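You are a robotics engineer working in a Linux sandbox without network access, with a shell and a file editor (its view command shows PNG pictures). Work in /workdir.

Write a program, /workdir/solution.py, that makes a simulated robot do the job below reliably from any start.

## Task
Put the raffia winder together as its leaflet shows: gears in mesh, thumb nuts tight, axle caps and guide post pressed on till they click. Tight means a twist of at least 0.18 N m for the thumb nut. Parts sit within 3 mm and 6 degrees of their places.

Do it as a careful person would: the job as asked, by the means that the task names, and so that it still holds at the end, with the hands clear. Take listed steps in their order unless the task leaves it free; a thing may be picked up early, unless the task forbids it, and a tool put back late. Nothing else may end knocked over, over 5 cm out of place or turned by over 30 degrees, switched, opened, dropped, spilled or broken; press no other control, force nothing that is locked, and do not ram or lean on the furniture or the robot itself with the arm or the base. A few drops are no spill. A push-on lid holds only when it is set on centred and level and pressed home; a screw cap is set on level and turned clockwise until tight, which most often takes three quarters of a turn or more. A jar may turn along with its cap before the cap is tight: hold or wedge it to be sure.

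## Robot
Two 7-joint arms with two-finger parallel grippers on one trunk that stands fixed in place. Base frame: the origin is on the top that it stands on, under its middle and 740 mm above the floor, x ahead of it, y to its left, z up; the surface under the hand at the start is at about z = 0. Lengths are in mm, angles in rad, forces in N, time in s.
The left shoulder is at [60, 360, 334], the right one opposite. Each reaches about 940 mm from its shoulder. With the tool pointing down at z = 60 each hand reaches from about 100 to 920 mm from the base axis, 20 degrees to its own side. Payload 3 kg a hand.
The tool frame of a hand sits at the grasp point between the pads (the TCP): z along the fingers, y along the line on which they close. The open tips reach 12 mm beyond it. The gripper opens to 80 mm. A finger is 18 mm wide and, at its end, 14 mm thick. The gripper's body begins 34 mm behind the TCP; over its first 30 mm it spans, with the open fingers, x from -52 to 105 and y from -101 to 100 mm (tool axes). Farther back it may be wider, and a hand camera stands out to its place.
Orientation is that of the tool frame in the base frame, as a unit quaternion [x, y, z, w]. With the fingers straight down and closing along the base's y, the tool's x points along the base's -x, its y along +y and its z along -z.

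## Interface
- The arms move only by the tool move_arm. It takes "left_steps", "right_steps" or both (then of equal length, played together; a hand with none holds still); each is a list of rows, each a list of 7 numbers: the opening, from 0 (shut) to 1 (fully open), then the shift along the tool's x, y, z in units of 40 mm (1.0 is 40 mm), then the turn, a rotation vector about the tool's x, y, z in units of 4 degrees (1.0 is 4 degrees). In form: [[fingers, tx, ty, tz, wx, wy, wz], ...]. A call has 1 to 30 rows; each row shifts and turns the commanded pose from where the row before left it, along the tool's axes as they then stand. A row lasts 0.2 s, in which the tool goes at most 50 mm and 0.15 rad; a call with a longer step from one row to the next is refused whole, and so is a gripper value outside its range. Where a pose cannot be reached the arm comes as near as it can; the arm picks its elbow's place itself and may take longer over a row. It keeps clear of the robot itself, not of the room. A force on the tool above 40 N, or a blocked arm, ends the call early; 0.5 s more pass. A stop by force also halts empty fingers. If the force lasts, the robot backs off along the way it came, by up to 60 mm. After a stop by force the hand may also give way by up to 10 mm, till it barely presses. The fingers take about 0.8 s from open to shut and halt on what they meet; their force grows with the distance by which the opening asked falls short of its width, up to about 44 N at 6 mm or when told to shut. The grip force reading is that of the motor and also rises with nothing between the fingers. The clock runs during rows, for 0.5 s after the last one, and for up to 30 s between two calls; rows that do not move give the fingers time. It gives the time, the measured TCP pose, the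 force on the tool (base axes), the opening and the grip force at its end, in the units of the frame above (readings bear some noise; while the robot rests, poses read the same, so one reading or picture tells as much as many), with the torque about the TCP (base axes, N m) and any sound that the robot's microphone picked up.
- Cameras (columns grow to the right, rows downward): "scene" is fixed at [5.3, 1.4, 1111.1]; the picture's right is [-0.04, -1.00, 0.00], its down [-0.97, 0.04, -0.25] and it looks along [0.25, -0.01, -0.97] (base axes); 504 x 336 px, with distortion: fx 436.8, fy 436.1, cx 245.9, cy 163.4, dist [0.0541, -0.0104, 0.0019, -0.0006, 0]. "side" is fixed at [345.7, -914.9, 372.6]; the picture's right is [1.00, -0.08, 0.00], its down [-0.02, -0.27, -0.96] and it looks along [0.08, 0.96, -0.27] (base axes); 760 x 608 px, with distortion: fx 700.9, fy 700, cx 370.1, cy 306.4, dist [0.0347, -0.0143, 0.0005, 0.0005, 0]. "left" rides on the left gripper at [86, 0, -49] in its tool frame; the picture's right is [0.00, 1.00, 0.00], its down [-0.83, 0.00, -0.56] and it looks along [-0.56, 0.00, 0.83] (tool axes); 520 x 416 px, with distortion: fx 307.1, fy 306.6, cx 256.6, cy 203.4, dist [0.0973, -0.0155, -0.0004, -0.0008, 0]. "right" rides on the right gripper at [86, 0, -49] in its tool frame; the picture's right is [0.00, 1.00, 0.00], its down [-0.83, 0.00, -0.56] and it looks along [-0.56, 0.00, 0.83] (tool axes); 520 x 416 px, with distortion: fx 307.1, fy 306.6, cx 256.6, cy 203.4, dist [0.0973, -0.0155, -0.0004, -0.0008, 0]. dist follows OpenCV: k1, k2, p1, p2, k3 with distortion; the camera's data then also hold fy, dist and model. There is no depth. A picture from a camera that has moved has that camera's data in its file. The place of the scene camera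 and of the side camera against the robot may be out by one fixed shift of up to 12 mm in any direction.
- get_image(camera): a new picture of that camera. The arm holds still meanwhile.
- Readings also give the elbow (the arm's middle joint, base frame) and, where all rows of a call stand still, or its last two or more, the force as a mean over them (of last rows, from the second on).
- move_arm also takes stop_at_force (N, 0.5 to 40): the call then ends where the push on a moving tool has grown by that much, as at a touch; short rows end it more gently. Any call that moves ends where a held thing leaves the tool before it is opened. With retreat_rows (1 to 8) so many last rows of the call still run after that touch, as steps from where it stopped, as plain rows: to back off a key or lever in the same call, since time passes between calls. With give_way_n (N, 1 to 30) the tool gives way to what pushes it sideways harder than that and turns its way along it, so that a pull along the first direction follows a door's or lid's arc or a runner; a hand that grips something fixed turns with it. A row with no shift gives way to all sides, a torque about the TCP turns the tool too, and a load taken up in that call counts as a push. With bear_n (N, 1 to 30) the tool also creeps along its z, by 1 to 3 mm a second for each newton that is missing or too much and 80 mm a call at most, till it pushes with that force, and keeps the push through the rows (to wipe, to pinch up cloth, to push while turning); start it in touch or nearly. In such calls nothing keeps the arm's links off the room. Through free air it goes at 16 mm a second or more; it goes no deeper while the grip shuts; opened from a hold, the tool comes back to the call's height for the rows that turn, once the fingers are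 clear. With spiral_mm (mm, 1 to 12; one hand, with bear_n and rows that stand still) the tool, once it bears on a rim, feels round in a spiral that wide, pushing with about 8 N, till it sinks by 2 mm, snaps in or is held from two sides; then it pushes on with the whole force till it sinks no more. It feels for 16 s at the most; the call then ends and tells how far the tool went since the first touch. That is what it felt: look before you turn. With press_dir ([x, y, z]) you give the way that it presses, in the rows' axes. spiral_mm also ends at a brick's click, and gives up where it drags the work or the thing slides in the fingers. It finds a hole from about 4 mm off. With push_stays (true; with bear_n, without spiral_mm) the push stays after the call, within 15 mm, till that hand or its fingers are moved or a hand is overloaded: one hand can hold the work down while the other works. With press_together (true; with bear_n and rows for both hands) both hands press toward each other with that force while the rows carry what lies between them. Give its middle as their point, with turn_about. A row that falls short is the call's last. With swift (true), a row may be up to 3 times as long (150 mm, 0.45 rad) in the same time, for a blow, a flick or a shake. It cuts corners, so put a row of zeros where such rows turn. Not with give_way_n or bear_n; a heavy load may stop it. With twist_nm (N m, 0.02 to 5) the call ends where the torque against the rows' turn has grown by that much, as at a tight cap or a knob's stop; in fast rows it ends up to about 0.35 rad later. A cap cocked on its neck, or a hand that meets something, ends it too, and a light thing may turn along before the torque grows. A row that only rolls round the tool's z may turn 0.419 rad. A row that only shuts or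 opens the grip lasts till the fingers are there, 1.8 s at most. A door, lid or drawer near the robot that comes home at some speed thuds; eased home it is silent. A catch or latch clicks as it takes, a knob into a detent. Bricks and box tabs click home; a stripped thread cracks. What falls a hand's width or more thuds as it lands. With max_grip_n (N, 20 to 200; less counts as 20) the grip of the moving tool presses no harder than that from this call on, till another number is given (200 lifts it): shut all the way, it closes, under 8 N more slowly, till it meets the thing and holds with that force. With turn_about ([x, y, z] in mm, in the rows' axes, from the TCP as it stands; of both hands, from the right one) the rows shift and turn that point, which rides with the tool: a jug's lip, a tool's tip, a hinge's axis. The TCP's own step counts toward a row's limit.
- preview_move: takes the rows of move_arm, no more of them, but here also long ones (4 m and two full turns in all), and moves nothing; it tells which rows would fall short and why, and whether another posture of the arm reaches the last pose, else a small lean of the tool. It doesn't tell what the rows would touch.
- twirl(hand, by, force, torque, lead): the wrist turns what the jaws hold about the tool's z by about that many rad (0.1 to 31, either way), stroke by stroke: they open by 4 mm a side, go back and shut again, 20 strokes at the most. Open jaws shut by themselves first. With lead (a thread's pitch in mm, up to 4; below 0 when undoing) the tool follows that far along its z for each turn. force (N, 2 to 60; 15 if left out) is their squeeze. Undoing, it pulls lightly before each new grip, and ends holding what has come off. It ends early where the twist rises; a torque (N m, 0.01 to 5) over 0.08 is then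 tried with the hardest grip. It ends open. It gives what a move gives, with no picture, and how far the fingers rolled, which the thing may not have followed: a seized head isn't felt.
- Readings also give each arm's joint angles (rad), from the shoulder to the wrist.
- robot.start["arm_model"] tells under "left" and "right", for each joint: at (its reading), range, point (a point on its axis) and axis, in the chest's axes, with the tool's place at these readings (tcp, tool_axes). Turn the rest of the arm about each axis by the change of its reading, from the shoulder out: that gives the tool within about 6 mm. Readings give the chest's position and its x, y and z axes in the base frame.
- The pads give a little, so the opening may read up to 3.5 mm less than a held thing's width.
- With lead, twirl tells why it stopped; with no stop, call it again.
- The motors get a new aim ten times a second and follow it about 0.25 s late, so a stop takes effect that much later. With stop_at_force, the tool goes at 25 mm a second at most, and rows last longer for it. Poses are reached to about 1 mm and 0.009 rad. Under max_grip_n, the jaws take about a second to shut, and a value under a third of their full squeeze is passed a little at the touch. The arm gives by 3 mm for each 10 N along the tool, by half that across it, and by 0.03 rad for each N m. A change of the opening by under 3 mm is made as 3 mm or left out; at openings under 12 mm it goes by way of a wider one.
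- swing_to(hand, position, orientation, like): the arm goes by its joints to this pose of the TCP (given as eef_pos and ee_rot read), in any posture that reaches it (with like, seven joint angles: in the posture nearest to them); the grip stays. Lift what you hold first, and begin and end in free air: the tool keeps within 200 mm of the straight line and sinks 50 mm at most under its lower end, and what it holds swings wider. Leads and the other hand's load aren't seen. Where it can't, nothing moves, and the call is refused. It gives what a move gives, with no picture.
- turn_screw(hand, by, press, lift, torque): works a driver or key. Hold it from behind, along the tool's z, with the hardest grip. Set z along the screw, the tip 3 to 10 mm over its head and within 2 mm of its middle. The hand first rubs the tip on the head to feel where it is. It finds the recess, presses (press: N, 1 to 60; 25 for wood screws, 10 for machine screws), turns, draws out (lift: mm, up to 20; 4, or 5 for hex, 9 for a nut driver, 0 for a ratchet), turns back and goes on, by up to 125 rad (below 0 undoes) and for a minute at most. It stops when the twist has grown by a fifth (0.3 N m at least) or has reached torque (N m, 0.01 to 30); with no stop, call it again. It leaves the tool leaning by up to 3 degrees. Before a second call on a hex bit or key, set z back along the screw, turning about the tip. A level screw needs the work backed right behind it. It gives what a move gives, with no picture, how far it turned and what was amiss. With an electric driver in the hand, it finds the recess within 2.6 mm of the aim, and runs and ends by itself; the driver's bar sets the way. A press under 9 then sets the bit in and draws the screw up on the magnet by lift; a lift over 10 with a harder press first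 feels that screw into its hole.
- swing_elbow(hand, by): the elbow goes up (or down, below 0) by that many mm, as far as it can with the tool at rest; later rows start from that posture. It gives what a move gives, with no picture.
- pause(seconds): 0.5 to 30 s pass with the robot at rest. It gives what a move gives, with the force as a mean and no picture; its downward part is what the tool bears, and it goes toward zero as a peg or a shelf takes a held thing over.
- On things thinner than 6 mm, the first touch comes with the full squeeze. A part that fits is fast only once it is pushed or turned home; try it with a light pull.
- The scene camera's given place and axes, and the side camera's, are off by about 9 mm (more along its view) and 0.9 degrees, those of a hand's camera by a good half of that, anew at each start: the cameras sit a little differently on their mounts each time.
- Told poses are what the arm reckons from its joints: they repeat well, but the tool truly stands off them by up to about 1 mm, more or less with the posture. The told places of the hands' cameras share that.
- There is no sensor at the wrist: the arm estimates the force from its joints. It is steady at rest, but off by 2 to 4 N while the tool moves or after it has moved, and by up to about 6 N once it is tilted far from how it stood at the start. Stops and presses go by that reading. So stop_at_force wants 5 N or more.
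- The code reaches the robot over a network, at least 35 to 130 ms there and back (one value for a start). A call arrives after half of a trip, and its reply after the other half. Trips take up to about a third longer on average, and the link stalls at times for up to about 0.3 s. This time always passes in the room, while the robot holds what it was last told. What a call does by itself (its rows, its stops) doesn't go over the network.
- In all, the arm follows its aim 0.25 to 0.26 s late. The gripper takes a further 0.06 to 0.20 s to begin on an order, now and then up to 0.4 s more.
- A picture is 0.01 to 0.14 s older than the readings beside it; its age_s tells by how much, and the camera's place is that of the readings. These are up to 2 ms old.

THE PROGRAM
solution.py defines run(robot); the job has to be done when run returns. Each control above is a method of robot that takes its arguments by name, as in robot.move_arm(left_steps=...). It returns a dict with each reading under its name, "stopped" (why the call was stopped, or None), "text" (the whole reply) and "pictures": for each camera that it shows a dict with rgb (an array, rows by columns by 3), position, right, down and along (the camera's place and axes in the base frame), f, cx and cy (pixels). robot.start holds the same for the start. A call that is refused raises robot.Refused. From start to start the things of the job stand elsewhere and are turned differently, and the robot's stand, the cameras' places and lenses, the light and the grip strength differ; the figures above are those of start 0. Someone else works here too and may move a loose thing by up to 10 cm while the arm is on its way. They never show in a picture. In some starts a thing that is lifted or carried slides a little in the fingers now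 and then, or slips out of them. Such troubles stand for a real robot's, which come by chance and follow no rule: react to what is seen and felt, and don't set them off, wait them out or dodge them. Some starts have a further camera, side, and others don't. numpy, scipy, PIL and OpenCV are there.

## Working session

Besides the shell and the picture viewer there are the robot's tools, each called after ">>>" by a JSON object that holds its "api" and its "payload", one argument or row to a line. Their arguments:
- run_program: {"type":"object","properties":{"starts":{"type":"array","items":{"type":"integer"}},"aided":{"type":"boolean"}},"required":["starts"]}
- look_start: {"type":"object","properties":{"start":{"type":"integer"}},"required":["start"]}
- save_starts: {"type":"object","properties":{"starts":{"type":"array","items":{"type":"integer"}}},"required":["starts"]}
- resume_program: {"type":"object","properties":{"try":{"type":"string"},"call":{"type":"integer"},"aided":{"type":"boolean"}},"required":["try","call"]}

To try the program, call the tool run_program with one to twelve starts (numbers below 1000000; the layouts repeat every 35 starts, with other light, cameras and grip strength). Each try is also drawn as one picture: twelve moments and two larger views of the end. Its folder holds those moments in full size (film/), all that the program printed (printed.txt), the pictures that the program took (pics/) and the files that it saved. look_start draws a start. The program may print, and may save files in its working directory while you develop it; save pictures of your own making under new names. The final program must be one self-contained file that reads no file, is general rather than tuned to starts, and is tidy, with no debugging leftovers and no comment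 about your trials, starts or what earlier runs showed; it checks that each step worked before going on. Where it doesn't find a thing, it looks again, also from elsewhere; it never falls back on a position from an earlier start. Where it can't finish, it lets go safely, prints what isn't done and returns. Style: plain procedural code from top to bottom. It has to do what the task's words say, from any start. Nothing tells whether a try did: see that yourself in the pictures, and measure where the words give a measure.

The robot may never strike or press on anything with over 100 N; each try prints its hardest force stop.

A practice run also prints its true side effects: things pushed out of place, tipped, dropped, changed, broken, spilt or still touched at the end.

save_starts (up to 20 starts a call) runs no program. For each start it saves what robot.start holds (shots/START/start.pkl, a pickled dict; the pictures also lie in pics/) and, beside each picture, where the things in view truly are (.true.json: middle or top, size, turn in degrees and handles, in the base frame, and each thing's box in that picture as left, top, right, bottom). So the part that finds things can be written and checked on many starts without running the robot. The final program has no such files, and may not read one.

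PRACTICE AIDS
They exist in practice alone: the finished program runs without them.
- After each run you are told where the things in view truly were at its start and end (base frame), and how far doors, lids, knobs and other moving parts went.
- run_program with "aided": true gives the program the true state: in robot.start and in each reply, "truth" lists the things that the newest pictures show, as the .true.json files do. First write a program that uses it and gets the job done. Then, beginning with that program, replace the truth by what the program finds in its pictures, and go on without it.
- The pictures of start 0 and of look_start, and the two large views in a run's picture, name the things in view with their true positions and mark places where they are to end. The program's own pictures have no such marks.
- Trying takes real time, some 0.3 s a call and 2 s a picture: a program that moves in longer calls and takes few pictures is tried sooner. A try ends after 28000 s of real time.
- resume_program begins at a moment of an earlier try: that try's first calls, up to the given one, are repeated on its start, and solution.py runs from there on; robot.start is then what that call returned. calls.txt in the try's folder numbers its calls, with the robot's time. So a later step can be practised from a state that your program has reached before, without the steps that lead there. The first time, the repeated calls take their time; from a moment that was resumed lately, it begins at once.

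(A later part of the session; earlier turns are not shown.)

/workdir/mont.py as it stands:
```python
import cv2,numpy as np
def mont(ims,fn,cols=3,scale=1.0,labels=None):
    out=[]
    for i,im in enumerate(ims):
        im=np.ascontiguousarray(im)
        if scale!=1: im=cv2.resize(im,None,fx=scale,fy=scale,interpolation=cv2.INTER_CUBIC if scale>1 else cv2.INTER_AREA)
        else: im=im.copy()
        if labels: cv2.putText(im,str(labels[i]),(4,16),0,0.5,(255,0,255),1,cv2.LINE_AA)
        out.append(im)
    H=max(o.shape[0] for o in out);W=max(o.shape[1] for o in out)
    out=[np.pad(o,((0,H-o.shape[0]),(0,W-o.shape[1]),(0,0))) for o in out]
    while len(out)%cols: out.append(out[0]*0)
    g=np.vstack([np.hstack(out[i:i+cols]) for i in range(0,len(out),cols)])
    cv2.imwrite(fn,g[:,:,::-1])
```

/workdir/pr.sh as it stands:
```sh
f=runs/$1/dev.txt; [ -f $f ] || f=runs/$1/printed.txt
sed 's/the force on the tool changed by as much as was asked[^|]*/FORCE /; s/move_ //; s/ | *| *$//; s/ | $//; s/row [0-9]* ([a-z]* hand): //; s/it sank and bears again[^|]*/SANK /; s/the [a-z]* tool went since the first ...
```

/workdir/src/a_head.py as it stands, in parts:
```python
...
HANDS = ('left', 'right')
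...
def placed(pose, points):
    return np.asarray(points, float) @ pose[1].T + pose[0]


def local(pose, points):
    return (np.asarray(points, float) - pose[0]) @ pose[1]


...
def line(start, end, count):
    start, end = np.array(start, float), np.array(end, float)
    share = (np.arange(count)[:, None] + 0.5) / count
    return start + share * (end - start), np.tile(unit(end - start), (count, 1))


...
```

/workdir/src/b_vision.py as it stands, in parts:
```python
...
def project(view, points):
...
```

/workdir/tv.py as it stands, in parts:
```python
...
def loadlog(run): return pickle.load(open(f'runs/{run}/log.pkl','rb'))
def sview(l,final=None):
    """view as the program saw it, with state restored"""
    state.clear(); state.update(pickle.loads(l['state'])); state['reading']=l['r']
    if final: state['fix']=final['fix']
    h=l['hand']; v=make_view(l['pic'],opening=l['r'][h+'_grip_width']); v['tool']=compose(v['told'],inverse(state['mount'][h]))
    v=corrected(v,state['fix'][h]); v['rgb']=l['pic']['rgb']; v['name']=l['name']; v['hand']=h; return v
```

```bash
cd /workdir && grep -h -i "slip\|Stopped\|thud" runs/024_*/printed.txt | cut -c1-200; grep -c "" runs/024_*/printed.txt; grep -H "passed its limit" runs/024_*/printed.txt | cut -c1-160; grep -H "calib\|survey" runs/024_*/printed.txt | cut -c10-150
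```

```text
Stopped: the pillar does not stay in the fingers. Not fitted: pillar, guard, nut, nut, wheel, reel, core, flange, cap, cap, spool, post
Looking for it again: the guard slipped from the fingers.
Stopped: no guard is to be seen. Not fitted: guard, nut, nut, wheel, reel, core, flange, cap, cap, spool, post
Looking for it again: the nut slipped from the fingers.
Stopped: a thumb nut does not get tight. Not fitted: nut, wheel, reel, core, flange, cap, cap, spool, post
Stopped: no small gear is to be seen. Not fitted: small gear, middle gear, large gear, pillar, pillar, guard, nut, nut, wheel, reel, core, flange, cap, cap, spool, post
Stopped: the bush does not get to its seat. Not fitted: bush, bush, small gear, middle gear, large gear, pillar, pillar, guard, nut, nut, wheel, reel, core, flange, cap, cap, spool, post
Looking for it again: the guard slipped from the fingers.
Stopped: the right arm was stopped on its way. Not fitted: guard, nut, nut, wheel, reel, core, flange, cap, cap, spool, post
Stopped: the nut cannot be gripped. Not fitted: nut, wheel, reel, core, flange, cap, cap, spool, post
Looking for it again: the guard slipped from the fingers.
Stopped: no guard is to be seen. Not fitted: guard, nut, nut, wheel, reel, core, flange, cap, cap, spool, post
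[170]   move_ r [383.4  16.1 129.6] F [-2.4  1.  -0.2] Mz -0.1 w 0.0 | row 9 (right hand): the held thing left the tool; the commanded pose is now the meas | heard: thud
Looking for it again: the pillar slipped from the fingers.
runs/024_start1/printed.txt:197
runs/024_start10/printed.txt:197
runs/024_start11/printed.txt:172
runs/024_start12/printed.txt:269
runs/024_start2/printed.txt:93
runs/024_start3/printed.txt:122
runs/024_start4/printed.txt:40
runs/024_start5/printed.txt:104
runs/024_start6/printed.txt:83
runs/024_start7/printed.txt:125
runs/024_start8/printed.txt:119
runs/024_start9/printed.txt:173
runs/024_start1/printed.txt:[218]   move_ r [334.9 -83.1  47.2] F [-0.6 -0.7 -0.4] Mz -0.16 w 17.0 | row 14 (right hand): the force on the tool passed its limit
runs/024_start1/printed.txt:[247]   move_ r [ 334.3 -231.3   58.1] F [ 0.8  1.1 -2.4] Mz -0.26 w 43.4 | row 2 (right hand): the force on the tool passed its lim
runs/024_start3/printed.txt:[103]   move_ l [ 260.2 -101.4   26.4] F [ 1.1 -0.5 -0.5] Mz -0.06 w 20.0 | row 8 (left hand): the force on the tool passed its limi
runs/024_start6/printed.txt:[204]   move_ r [386.6 -30.2  66.8] F [6.1 0.8 1.3] Mz -0.05 w 33.7 | row 5 (right hand): the force on the tool passed its limit at 
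runs/024_start6/printed.txt:[207]   move_ r [380.4 -23.6 173.6] F [ 1.7 -0.7  1.5] Mz -0.34 w 0.0 | row 5 (right hand): the force on the tool passed its limit a
runs/024_start7/printed.txt:[86]   move_ l [288.6  25.2  34.5] F [-1.6 -0.3  0.3] Mz -0.23 w 17.3 | row 11 (left hand): the force on the tool passed its limit a
runs/024_start8/printed.txt:[66]   move_ l [384.6 -36.8 104. ] F [2.7 1.6 1.4] Mz -0.08 w 16.8 | row 2 (left hand): the force on the tool passed its limit at 40
runs/024_start8/printed.txt:[100]   move_ l [385.5 -77.5  33.6] F [0.8 0.4 2.3] Mz -0.03 w 17.7 | row 2 (left hand): the force on the tool passed its limit at 4
runs/024_start8/printed.txt:[237]   move_ l [383.8  15.1  93.3] F [ 0.5 -1.   2.1] Mz -0.01 w 17.1 | row 2 (left hand): the force on the tool passed its limit a
runs/024_start8/printed.txt:[239]   move_ l [385.8  16.9  81.3] F [-0.9  0.5  0.7] Mz 0.15 w 17.1 | row 2 (left hand): the force on the tool passed its limit at
start1/printed.txt:[38] calib right [ 1.3 -0.3 -3.7  0.2  0.4  0.1] [ 334.5 -134.4    0. ] 0.02 5
start1/printed.txt:[56] calib left [ 2.9  3.7  1.   0.1  0.3 -0.8] [ 334.2 -134.4    0. ] -0.02 5
start1/printed.txt:[62] survey leaflet [array([179.,  -0.,   0.])] guard:1.00 post:1.00 wheel:0.80 middle gear:0.93 large gear:0.78 flange:0.
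start10/printed.txt:[61] calib right [-5.  -6.   9.3  0.5 -0.1  0.3] [335.4 -84.9   0. ] 0.13 5
start10/printed.txt:[78] calib left [ 4.2 -1.2  3.5 -0.1 -0.2  0.3] [334.8 -84.4   0. ] 0.01 5
start10/printed.txt:[119] survey leaflet [array([181., -33.,   0.])] guard:1.00 post:1.00 wheel:0.80 large gear:0.76 middle gear:0.86 flange:
start11/printed.txt:[37] calib right [-0.8 -3.   0.5 -0.  -0.6  0.7] [385.4 -84.    0. ] 0.1 5
start11/printed.txt:[54] calib left [-1.3  3.8  1.2  0.   0.1 -0.1] [383.8 -85.1   0. ] -0.08 5
start11/printed.txt:[54] survey leaflet [array([175.,  24.,   0.])] guard:1.00 post:1.00 wheel:0.78 middle gear:0.86 flange:0.75 large gear:0
start12/printed.txt:[37] calib right [-1.   2.4  1.6  0.1 -0.3  0.2] [385.3  15.3   0. ] -0.1 5
start12/printed.txt:[54] calib left [  0.   -3.8 -12.3   0.3   0.2   0.7] [384.3  15.3   0. ] 0.08 5
start12/printed.txt:[54] survey leaflet [array([173., -16.,   0.])] guard:1.00 post:1.00 wheel:0.81 small gear:0.84 flange:0.76 spool:0.74 mi
start2/printed.txt:[37] calib right [ 3.8 -0.2  3.5 -0.4  0.4 -0. ] [384.9 -34.7   0. ] 0.02 5
start2/printed.txt:[54] calib left [ 1.5 -4.7 -6.5  0.5 -0.7  0.1] [382.9 -36.7   0. ] -0.07 5
start2/printed.txt:[54] survey leaflet [array([176.,  -1.,   0.])] guard:1.00 post:1.00 middle gear:0.92 wheel:0.79 flange:0.81 reel:0.77 sma
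start3/printed.txt:[40] calib right [ 2.1  1.6 10.6 -0.1  0.1 -0.1] [ 385.2 -235.     0. ] 0.08 6
start3/printed.txt:[58] calib left [ 2.1  6.4  2.5 -0.1  0.3  0.9] [ 384.5 -234.4    0. ] -0.0 5
start3/printed.txt:[58] survey leaflet [array([168.,  13.,   0.])] guard:1.00 post:1.00 middle gear:0.97 wheel:0.75 flange:0.81 small gear:0.
start4/printed.txt:[37] calib right [-2.1  3.6 -9.3 -0.2 -0.4 -0.1] [384.7 -35.1   0. ] -0.05 5
start4/printed.txt:[54] calib left [ -3.7  -2.9 -13.1  -0.6   0.    0.5] [386.1 -35.    0. ] -0.0 5
start4/printed.txt:[54] survey leaflet [array([180.,   2.,   0.])] guard:1.00 post:1.00 wheel:0.71 core:0.83 flange:0.78 reel:0.74 spool:0.72
start5/printed.txt:[37] calib right [-4.2  1.6 -3.6 -0.1  0.3 -0.1] [384.9 -35.1   0. ] -0.05 5
start5/printed.txt:[54] calib left [-0.3 -9.8  6.1 -0.2  0.   0.4] [383.5 -35.5   0. ] -0.0 5
start5/printed.txt:[54] survey leaflet [array([180., -26.,   0.])] guard:1.00 post:1.00 wheel:0.73 small gear:0.83 flange:0.79 reel:0.76 spoo
start6/printed.txt:[38] calib right [-1.7  1.5  1.2  0.2 -0.  -0.4] [385.1  64.8   0. ] -0.08 5
start6/printed.txt:[55] calib left [ 1.5 -4.5  9.6  0.1 -0.1 -0.4] [384.7  65.4   0. ] -0.05 5
start6/printed.txt:[58] survey leaflet [array([164., -10.,   0.])] guard:1.00 post:1.00 middle gear:0.99 wheel:0.78 spool:0.80 small gear:0.7
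start7/printed.txt:[38] calib right [-0.6  3.  -3.4 -0.2 -0.1 -0.3] [318.1  56.5   0. ] -44.93 4
start7/printed.txt:[60] calib left [ 0.2 -3.2 -1.1  0.  -0.1 -0.3] [319.   56.1   0. ] -45.03 6
start7/printed.txt:[60] survey leaflet [array([175.3,  11.3,   0. ])] guard:1.00 post:1.00 wheel:0.84 flange:0.79 reel:0.76 middle gear:0.76 
start8/printed.txt:[37] calib right [ 3.1  3.  -5.7 -0.   0.6  0.4] [384.8 -34.3   0. ] 0.09 5
start8/printed.txt:[54] calib left [-0.8 -2.8 -6.   0.6 -0.1 -0.2] [382.6 -36.5   0. ] -0.11 5
start8/printed.txt:[54] survey leaflet [array([168., -30.,   0.])] guard:1.00 post:1.00 wheel:0.79 large gear:0.80 flange:0.78 small gear:0.7
start9/printed.txt:[37] calib right [ -1.5   3.9 -10.8  -0.1  -0.   -0.2] [384.1 -35.4   0. ] 0.0 5
start9/printed.txt:[54] calib left [ 1.4  8.8  6.4 -0.2 -0.3  0.1] [385.  -34.8   0. ] -0.15 5
start9/printed.txt:[54] survey leaflet [array([179.,   1.,   0.])] guard:1.00 post:1.00 middle gear:0.98 wheel:0.76 flange:0.78 spool:0.78 re
```

```bash
cd /workdir && sh pr.sh 024_start6 220| sed -n '71,90p'; echo ----8; sh pr.sh 024_start8 150| sed -n '5,62p'
```

```text
[202] grip 0.15 moved [-0. -0. -0.] [-0. 0. 0.] err [0.8 -2.9 -0.7] tilt 2 yawerr -0.7
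[202] over r462 y45 t0 ro-4 seat [385.3 12. 46.1] shift [0.2 0.2 0.1]
[204] r [386.6 -30.2 66.8] F [6.1 0.8 1.3] Mz -0.05 w 33.7 | the force on the tool passed its limit at 40 N (the readings are
[205] r [384.1 -30.2 72.9] F [-0.3 5.3 9.8] Mz -0.4 w 16.2 | | went: [-2.8, -1.0, 3.4]
Looking for it again: the guard slipped from the fingers.
[205] search ['guard'] []
[207] r [380.4 -23.6 173.6] F [1.7 -0.7 1.5] Mz -0.34 w 0.0 | the force on the tool passed its limit at 45 N (the readings are
Stopped: the right arm was stopped on its way. Not fitted: guard, nut, nut, wheel, reel, core, flange, cap, cap, spool, post
[212] end t 400.9 cpu 66
----8
[54] ===== 0 bush t 68.7
[60] pick bush [354.2 231.5 0. ] l319 y-7 t0 ro0 score 0.84 True w 17.4 err [-0.8 -2.5 -0.3] tilt 0
[63] grip 0.21 moved [-0. -0. -0.] [0. 0. 0.] err [-0.1 -0.1 0.1] tilt 0
[63] over l513 y6 t0 ro0 seat [382.1 -37.5 18.6] shift [-2.6 -1.3 0.6]
[65] l [382.6 -37.5 152.2] F [-0.3 2.1 3.4] Mz 0.02 w 16.8 | FORCE
[66] l [384.6 -36.8 104. ] F [2.7 1.6 1.4] Mz -0.08 w 16.8 | the force on the tool passed its limit at 40 N (the readings are | went: [1.5, 1.1, -48.1
[66] lowered True 89.7 off [2.8 0.4]
[69] on pin [0.1 -0. 0.3] yaw -15.2 match 0.7 err [-2.7 -0.5 0.6] tilt 0
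[69] confirm True seat yaw -15.2
[69] ===== 1 bush t 123.4
[78] pick bush [219.3 -204. -0.1] r224 y1 t25 ro0 score 0.83 True w 16.8 err [0.3 1. -0.4] tilt 0
[81] grip 0.62 moved [0.1 0.2 0.1] [0. -0. 0.] err [0.7 0.6 -0.7] tilt 0
[82] r [262. -179.3 17.1] F [0. 0. 0.8] Mz 0.21 w 16.8 | FORCE
[84] set down [260.7 -180.4 -0. ]
[94] pick bush [258.1 -182.4 0. ] l577 y10 t12 ro0 score 1 True w 17.7 err [-1.9 -1.4 -0.3] tilt 0
[97] grip 0.16 moved [0. -0. 0.] [-0. -0. -0.] err [0. -0.5 0.2] tilt 0
[97] over l545 y-6 t12 ro0 seat [382.5 -76.8 18.2] shift [-2.4 -1.5 0.2]
[99] l [383.8 -79.1 60.6] F [-1.1 2.3 2.5] Mz -0.02 w 17.7 | FORCE
[100] l [385.5 -77.5 33.6] F [0.8 0.4 2.3] Mz -0.03 w 17.7 | the force on the tool passed its limit at 40 N (the readings are | went: [1.7, 2.1, -26.8
[100] lowered True 17.8 off [2.2 0.6]
[103] on pin [-0. -0.2 0.5] yaw -0.0 match 0.69 err [-2.5 -1. 0.3] tilt 0
[103] confirm True seat yaw -0.0
[103] ===== 2 bush t 195.5
[109] l [486. -75.8 82. ] F [0.7 0.7 1.7] Mz -0.04 w 15.3 | the held thing left the tool; the commanded pose is now the measu
Looking for it again: the guard slipped from the fingers.
[113] l [492.7 104.3 20.7] F [-0.8 3.1 4.8] Mz -0.01 w 30.9 | FORCE
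[114] pick bush [489.3 106.2 0.1] l502 y-15 t0 ro0 score 0.81 False w 30.9 err [-1.7 -1.8 -0.2] tilt 0
[118] l [492. 103.2 21.3] F [-1.8 5.1 4.1] Mz -0.15 w 30.9 | FORCE
[119] pick bush [489.3 106.5 0.3] l503 y-14 t0 ro0 score 0.81 False w 30.9 err [-1.7 -1.5 -0. ] tilt 0
[122] pick bush [489.3 106.5 0.3] l502 y-14 t0 ro0 score 0.81 False w 30.9 err [33.3 1.5 -0. ] tilt 0
[126] l [455.8 101.8 21.7] F [0. 2.1 5.3] Mz -0.03 w 30.6 | FORCE
[127] pick bush [455.1 102.2 0.4] l470 y48 t0 ro0 score 0.85 False w 30.9 err [-0.9 -2.8 0.1] tilt 0
[131] l [455.1 106. 19.3] F [0.4 5.2 6.8] Mz 0.0 w 30.9 | FORCE
[132] pick bush [454.7 105.8 0.6] l472 y-117 t0 ro0 score 0.85 False w 30.9 err [-1.3 0.8 0.3] tilt 0
[136] l [459.3 107.8 19.2] F [-1.9 4. 4.1] Mz -0.03 w 30.6 | FORCE
[137] pick bush [455.1 105.4 0.7] l471 y-118 t0 ro0 score 0.85 False w 30.9 err [-0.9 0.4 0.4] tilt 0
[141] l [459.4 108.2 19.1] F [-0.1 1.5 2.1] Mz 0.04 w 30.9 | FORCE
[142] pick bush [455. 105.8 0.8] l472 y-118 t0 ro0 score 0.85 False w 30.9 err [-1. 0.8 0.5] tilt 0
[146] l [459.9 107.9 19.1] F [-2.1 2.6 2.3] Mz 0.11 w 30.9 | FORCE
[147] pick bush [455.4 105.8 0.9] l472 y-118 t0 ro0 score 0.85 False w 30.9 err [-0.6 0.8 0.5] tilt 0
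[153] pick bush [455.2 105.8 1. ] l472 y-118 t0 ro0 score 0.85 True w 17.4 err [-0.8 0.8 0.7] tilt 0
[156] grip 0.33 moved [0. -0.1 0. ] [-0. -0. 0.] err [-0. -0.2 0.7] tilt 0
[156] over l583 y-4 t-0 ro-0 seat [382.9 -130.9 18.5] shift [-2.1 -1.6 0.5]
[158] l [381.4 -128.4 99.5] F [-0.2 2.1 1.4] Mz 0.12 w 17.4 | FORCE
[159] l [383. -126.4 47.8] F [-0.2 0.2 0.9] Mz 0.15 w 17.4 | SANK | went: [1.7, 1.8, -51.8]
[159] lowered True 30.8 off [2. 0.9]
[162] on pin [0. -0.1 -0.8] yaw 89.9 match 0.69 err [-2.1 -1. -0.6] tilt 0
[162] confirm True seat yaw 89.9
[162] ===== 3 small gear t 329.0
[168] pick small gear [275.2 110.9 0.7] l329 y4 t0 ro0 score 0.82 True w 19.8 err [-1.8 -1.1 0.6] tilt 0 yawerr -0.3
[171] grip -0.01 moved [-0. 0.1 -0.1] [0. -0. -0.7] err [0.5 -0.5 1. ] tilt 0 yawerr -0.2
[171] over l514 y-2 t0 ro-0 seat [382.4 -37.5 28.4] shift [-2.4 -1.2 0.4]
[173] lowered True 84.2 off [2. 0.9]
[176] on pin [-0.5 0.7 1. ] yaw 98.4 match 0.46 err [-3.1 0.2 1.2] tilt 0 yawerr 0.4
[176] confirm True seat yaw 89.8
[176] ===== 4 middle gear t 352.5
[184] pick middle gear [213.7 -274.3 0.4] r174 y1 t35 ro0 score 0.97 True w 18.3 err [0.7 0.7 -0.2] tilt 0 yawerr -0.4
[187] grip 0.32 moved [-0.8 0.1 2.1] [0.3 -1.4 -0.5] err [1.3 1.2 -2. ] tilt 0 yawerr -5.0
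```

```bash
cd /workdir && cat sh.py; ls runs/024_start6 runs/024_start6/film; grep -H "grip " runs/024_*/printed.txt | python -c "
import sys,re
for l in sys.stdin:
    m=re.search(r'grip (\S+) moved \[(.*?)\] \[(.*?)\](?: err \[(.*?)\] tilt (\d+))?',l)
    if not m: continue
    mv=[float(x) for x in m[2].split()]; e=[float(x) for x in m[4].split()] if m[4] else [0]; t=int(m[5] or 0)
    if max(map(abs,mv))>1 or max(map(abs,e))>2 or t>1 or float(m[1])<0.2: print(l[9:150].strip().replace('/printed.txt',''))
"
```

```text
import sys,pickle
from mont import *
L=pickle.load(open(sys.argv[1]+'/log.pkl','rb'))
a=int(sys.argv[2]) if len(sys.argv)>2 else 0;b=int(sys.argv[3]) if len(sys.argv)>3 else 99
L=list(enumerate(L))[a:b]
mont([l['pic']['rgb'][::-1,::-1][:330,80:440] if l['hand'] in('left','right') else l['pic']['rgb'][:330,:360] for i,l in L],'v/a.png',4,1,[f"{i} {l['name']}" for i,l in L])
runs/024_start6:
calls.txt
film
film.png
log.pkl
pics
printed.txt
solution.py
state_0.pkl
state_1.pkl
state_2.pkl
state_3.pkl
state_4.pkl
state_5.pkl
state_6.pkl
state_7.pkl
state_8.pkl

runs/024_start6/film:
00_0s.png
01_21s.png
02_40s.png
03_66s.png
04_107s.png
05_126s.png
06_153s.png
07_188s.png
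08_226s.png
09_283s.png
10_335s.png
11_401s.png
start1:[176] grip 0.17 moved [ 0.  -0.1  0. ] [ 0.1  0.  -0.3] err [ 1.4 -0.7 -0.1] tilt 0 yawerr 8.7
start1:[295] grip -0.06 moved [-0.  0. -0.] [-0.  0. -0.] err [ 0.2 -1.7 -0.8] tilt 0
start1:[420] grip 0.14 moved [0. 0. 0.] [ 0. -0. -0.]
start10:[321] grip 0.14 moved [0. 0. 0.] [ 0.  0. -0.] err [-0.1  0.4  0.3] tilt 0
start10:[448] grip 0.65 moved [-7.5  0.1  6.3] [ 0.  -0.1 -0. ]
start11:[141] grip 0.41 moved [0.1 0.  0. ] [ 0.1 -0.  -0.1] err [1.1 2.3 0. ] tilt 0 yawerr -0.1
start11:[250] grip 0.0 moved [-0. -0. -0.] [-0.  0.  0.] err [ 0.1  1.1 -0.2] tilt 0
start2:[167] grip 0.13 moved [-0.  -0.1 -0. ] [-0.  -0.   0.4] err [ 0.3 -0.3 -0.4] tilt 0 yawerr -2.3
start3:[315] grip -0.08 moved [0. 0. 0.] [ 0. -0. -0.] err [-0.3 -0.4 -0.2] tilt 180
start3:[380] grip -0.01 moved [-0.  0. -0.] [ 0.  0. -0.] err [-105.7   82.8  -21.7] tilt 180
start5:[135] grip 0.2 moved [-0.  0. -0.] [-0.  0. -0.] err [1.1 2.2 0.2] tilt 0
start5:[220] grip 0.19 moved [ 0. -0.  0.] [ 0. -0.  0.] err [-1.  -0.2  1.6] tilt 0
start6:[202] grip 0.15 moved [-0. -0. -0.] [-0.  0.  0.] err [ 0.8 -2.9 -0.7] tilt 2 yawerr -0.7
start7:[236] grip 0.36 moved [-0.1  0.  -0.1] [-0.   0.   0.1] err [-0.2 -0.6  1.5] tilt 3 yawerr 0.0
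start8:[97] grip 0.16 moved [ 0. -0.  0.] [-0. -0. -0.] err [ 0.  -0.5  0.2] tilt 0
start8:[171] grip -0.01 moved [-0.   0.1 -0.1] [ 0.  -0.  -0.7] err [ 0.5 -0.5  1. ] tilt 0 yawerr -0.2
start8:[187] grip 0.32 moved [-0.8  0.1  2.1] [ 0.3 -1.4 -0.5] err [ 1.3  1.2 -2. ] tilt 0 yawerr -5.0
start8:[202] grip 0.09 moved [-0.  -0.2 -0. ] [-0.  -0.   0.1] err [ 0.5 -0.2  0.1] tilt 0 yawerr 0.4
start8:[219] grip 0.01 moved [-0.  -0.  -0.1] [ 0.  -0.  -0.5] err [-0.8  0.6  1.6] tilt 0 yawerr 0.4
start8:[234] grip 0.1 moved [-0.   0.1 -0. ] [ 0.  0. -0.] err [-0.2  0.5  0.2] tilt 0
start8:[254] grip 0.18 moved [ 0.  -0.1  0. ] [-0. -0. -0.] err [ 0.5 -1.   2.6] tilt 1
start8:[266] grip 0.09 moved [-0.  0. -0.] [ 0.  0. -0.] err [ 0.8 -1.5  0.1] tilt 0
start9:[265] grip -0.04 moved [-0. -0. -0.] [ 0. -0. -0.] err [-1.5 -0.3 -0.4] tilt 0
```

```bash
cd /workdir && cat mont.py && cat > t.py <<'EOF'
from tv import *
ims=[];names=[]
for run,h in (('024_start8','left'),('024_start8','right'),('024_start4','left'),('024_start10','right')):
    L=loadlog(run)
    l=[l for l in L if l['hand']==h][1]
    ims.append(l['pic']['rgb']);names.append(f"{run} {h} {l['r'][h+'_grip_width']}")
mont(ims,'v/a.png',2,1.4,names)
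EOF
python t.py
```

```text
import cv2,numpy as np
def mont(ims,fn,cols=3,scale=1.0,labels=None):
    out=[]
    for i,im in enumerate(ims):
        im=np.ascontiguousarray(im)
        if scale!=1: im=cv2.resize(im,None,fx=scale,fy=scale,interpolation=cv2.INTER_CUBIC if scale>1 else cv2.INTER_AREA)
        else: im=im.copy()
        if labels: cv2.putText(im,str(labels[i]),(4,16),0,0.5,(255,0,255),1,cv2.LINE_AA)
        out.append(im)
    H=max(o.shape[0] for o in out);W=max(o.shape[1] for o in out)
    out=[np.pad(o,((0,H-o.shape[0]),(0,W-o.shape[1]),(0,0))) for o in out]
    while len(out)%cols: out.append(out[0]*0)
    g=np.vstack([np.hstack(out[i:i+cols]) for i in range(0,len(out),cols)])
    cv2.imwrite(fn,g[:,:,::-1])
```

View /workdir/v/a.png

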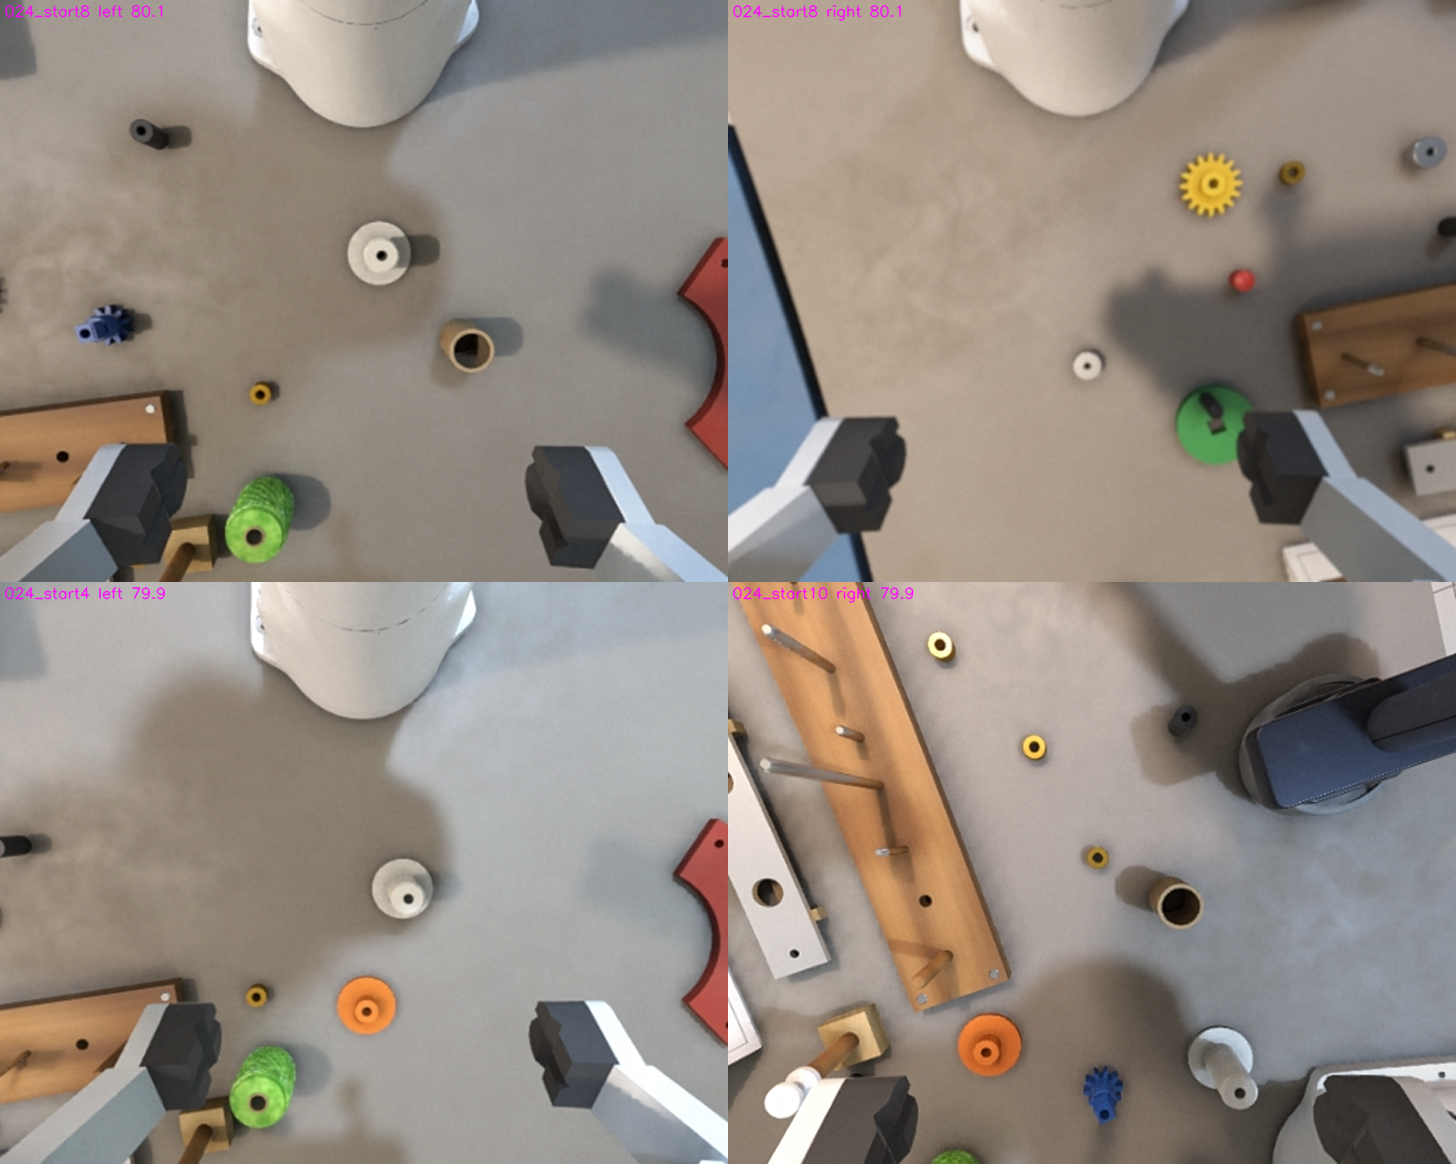

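```bash
cd /workdir && cat > t.py <<'EOF'
from tv import *
L=loadlog('024_start4');fin=pickle.loads(L[-1]['state'])
ims=[]
print([(i,l['hand'][0],l['r'][l['hand']+'_grip_width']) for i,l in enumerate(L)][:40])
l=[l for l in L if l['hand']=='right' and l['r']['right_grip_width']>79][1]
v=sview(l,fin)
def show(v,box,s):
    x0,y0,x1,y1=box
    rgb=(255*(v['rgb']/255)**0.6).astype(np.uint8)
    im=cv2.resize(rgb[y0:y1,x0:x1],None,fx=s,fy=s,interpolation=cv2.INTER_CUBIC)
    for x in range(x0,x1,10): cv2.putText(im,str(x),(int((x-x0+.5)*s),12),0,0.35,(255,0,255),1); cv2.line(im,(int((x-x0+.5)*s),0),(int((x-x0+.5)*s),6),(255,0,255))
    for y in range(y0,y1,10): cv2.putText(im,str(y),(8,int((y-y0+.5)*s)),0,0.35,(255,0,255),1); cv2.line(im,(0,int((y-y0+.5)*s)),(6,int((y-y0+.5)*s)),(255,0,255))
    return im
l2=[l for l in L if l['hand']=='left' and l['r']['left_grip_width']>79][0];v2=sview(l2,fin)
mont([show(v2,(370,280,520,416),5),show(v,(370,280,520,416),5)],'v/a.png',2)
for vv in (v2,v): print(project(vv,placed(vv['tool'],[[9,40,12.3],[-9,40,12.3],[9,40,-6],[-9,40,-6],[9,55,12.3]])),local(vv['tool'],vv['camera'][0]))
EOF
python t.py
```

```text
[(0, 'l', 79.9), (1, 'l', 79.9), (2, 'l', 79.9), (3, 'r', 79.9), (4, 'r', 79.9), (5, 'r', 79.9), (6, 'r', 79.9), (7, 'r', 79.9), (8, 'r', 79.9), (9, 'r', 79.9), (10, 'r', 79.9), (11, 'l', 79.9), (12, 'l', 79.9), (13, 'l', 79.9), (14, 'l', 79.9), (15, 'l', 79.9), (16, 'l', 30.7), (17, 'l', 18.0), (18, 'l', 26.9), (19, 'l', 31.0), (20, 'l', 18.0), (21, 'l', 26.9), (22, 'l', 31.0), (23, 'l', 17.8), (24, 'l', 26.6), (25, 'r', 33.1), (26, 'r', 18.7), (27, 'r', 28.6), (28, 'r', 28.6), (29, 'r', 28.6), (30, 'r', 28.6), (31, 'r', 28.6), (32, 'r', 28.6), (33, 'r', 28.6), (34, 'r', 28.6), (35, 'r', 28.6), (36, 'r', 28.6), (37, 'r', 28.6), (38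, 'r', 28.6), (39, 'r', 28.6)]
[[387.7  292.32]
 [376.81 324.7 ]
 [411.88 345.16]
 [397.07 377.95]
 [434.16 292.99]] [ 94.52  -3.98 -57.3 ]
[[386.87 284.42]
 [375.55 318.9 ]
 [411.18 337.47]
 [395.74 372.81]
 [435.17 285.61]] [ 88.56  -1.88 -57.55]
```

View /workdir/v/a.png

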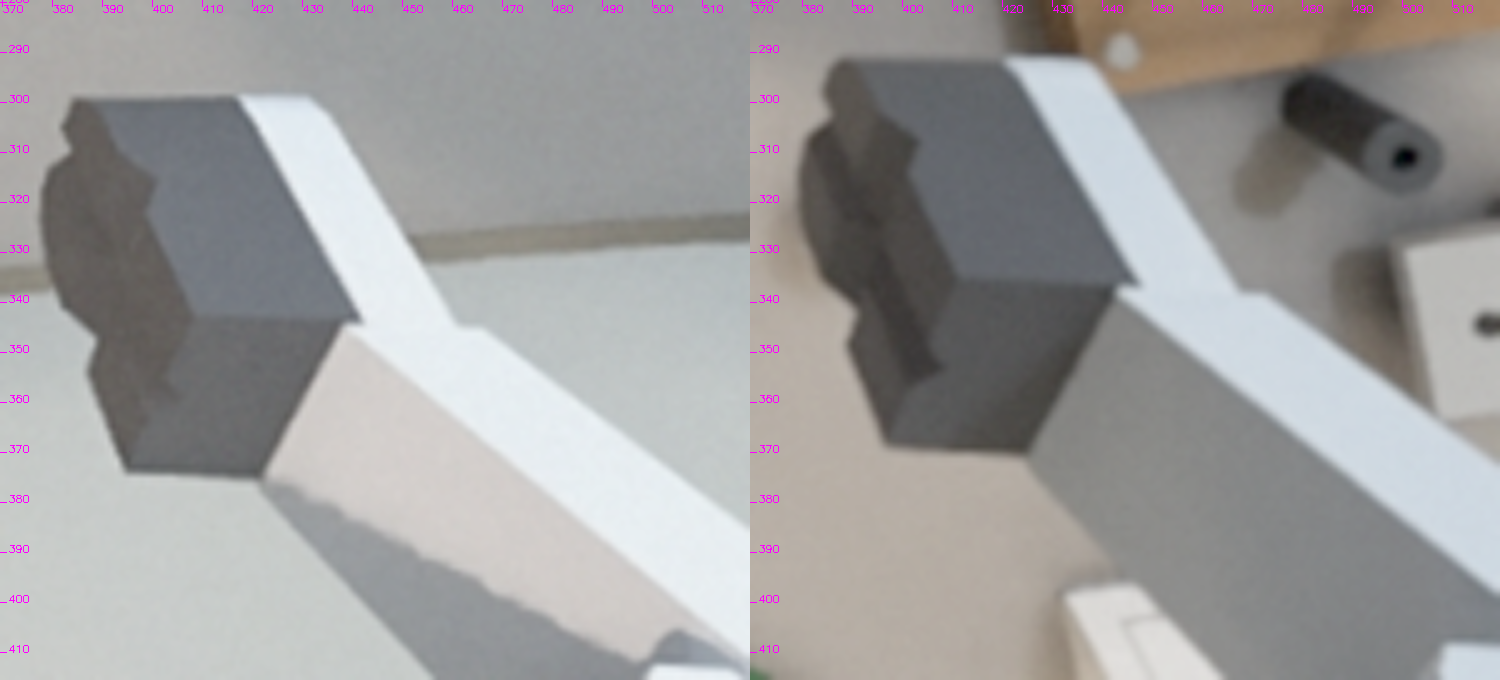

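```bash
cd /workdir && export OMP_NUM_THREADS=1 OPENBLAS_NUM_THREADS=1 && cat > fing.py <<'EOF'
from tv import *
from scipy.optimize import least_squares
def backp(v,px,x):
    f=lambda p: project(v,placed(v['tool'],[[x,p[0]+v['opening']/2,p[1]]]))[0]-px
    return [x,*least_squares(f,[5,0]).x]
if __name__=='__main__':
    L=loadlog('024_start4');fin=pickle.loads(L[-1]['state'])
    v=sview([l for l in L if l['hand']=='left'][0],fin)
    P=dict(A=(384.1,299.3,1),B=(416.9,298.7,1),C=(431.5,298.7,1),D=(435.9,302.5,1),E=(460.3,344.5,1),F=(441.9,343.7,1),G=(437.9,344.3,1),H=(421.9,375.3,-1),I=(394.7,373.9,-1),J=(387.1,353.5,-1),K=(466.1,345.1,1),L=(519.5,385.1,1),N=(456.5,415.5,-1))
    for k,p in P.items(): print(k,np.array(backp(v,np.array(p[:2]),8.75*p[2])))
    # collect views
    C={}
    for s in range(1,13):
        L=loadlog(f'024_start{s}');fin=pickle.loads(L[-1]['state'])
        for h in HANDS:
            ls=[l for l in L if l['hand']==h]
            st=[pickle.loads(l['state']) for l in ls]
            cal=[l for l,t in zip(ls,st) if not t['fix'][h].any() and (h=='right' or t['fix']['right'].any())]
            n=6
            free=[l for l,t in zip(ls,st) if not t['load'][h] and l['r'][h+'_grip_width']<70]
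            keep=lambda l: dict(l,state=None)
            C[s,h]=dict(mount=fin['mount'][h],fix=fin['fix'][h],kit=fin['kit'][h],early=[keep(l) for l,t in zip(ls,st) if not t['fix'][h].any()],free=[keep(l) for l in free[:8]],
                held=[dict(keep(l),load=t['load'][h]) for l,t in zip(ls,st) if t['load'][h]])
            print(s,h,len(C[s,h]['early']),len(free),len(C[s,h]['held']))
    pickle.dump(C,open('cams24.pkl','wb'))
EOF
python fing.py | paste -sd' ' | fold -w 200
```

```text
A [ 8.75 -2.01  9.66] B [ 8.75  8.63 10.09] C [ 8.75 13.27 10.19] D [ 8.75 13.94  8.74] E [ 8.75 13.66 -5.25] F [ 8.75  8.73 -5.18] G [ 8.75  7.53 -5.39] H [-8.75  7.97 -5.11] I [-8.75 -0.31 -4.93] J 
[-8.75 -0.27  1.54] K [ 8.75 15.15 -5.37] L [  8.75  22.07 -15.43] N [ -8.75  12.52 -15.64] 1 left 7 11 6 1 right 9 27 19 2 left 8 16 5 2 right 8 20 5 3 left 7 4 3 3 right 10 23 14 4 left 8 12 3 4 rig
ht 8 14 1 5 left 8 8 14 5 right 8 0 0 6 left 8 17 9 6 right 8 0 1 7 left 10 14 8 7 right 6 8 6 8 left 8 31 9 8 right 8 12 2 9 left 8 24 11 9 right 8 15 10 10 left 5 21 11 10 right 10 17 12 11 left 8 1
9 9 11 right 8 18 12 12 left 8 11 6 12 right 8 4 2
```

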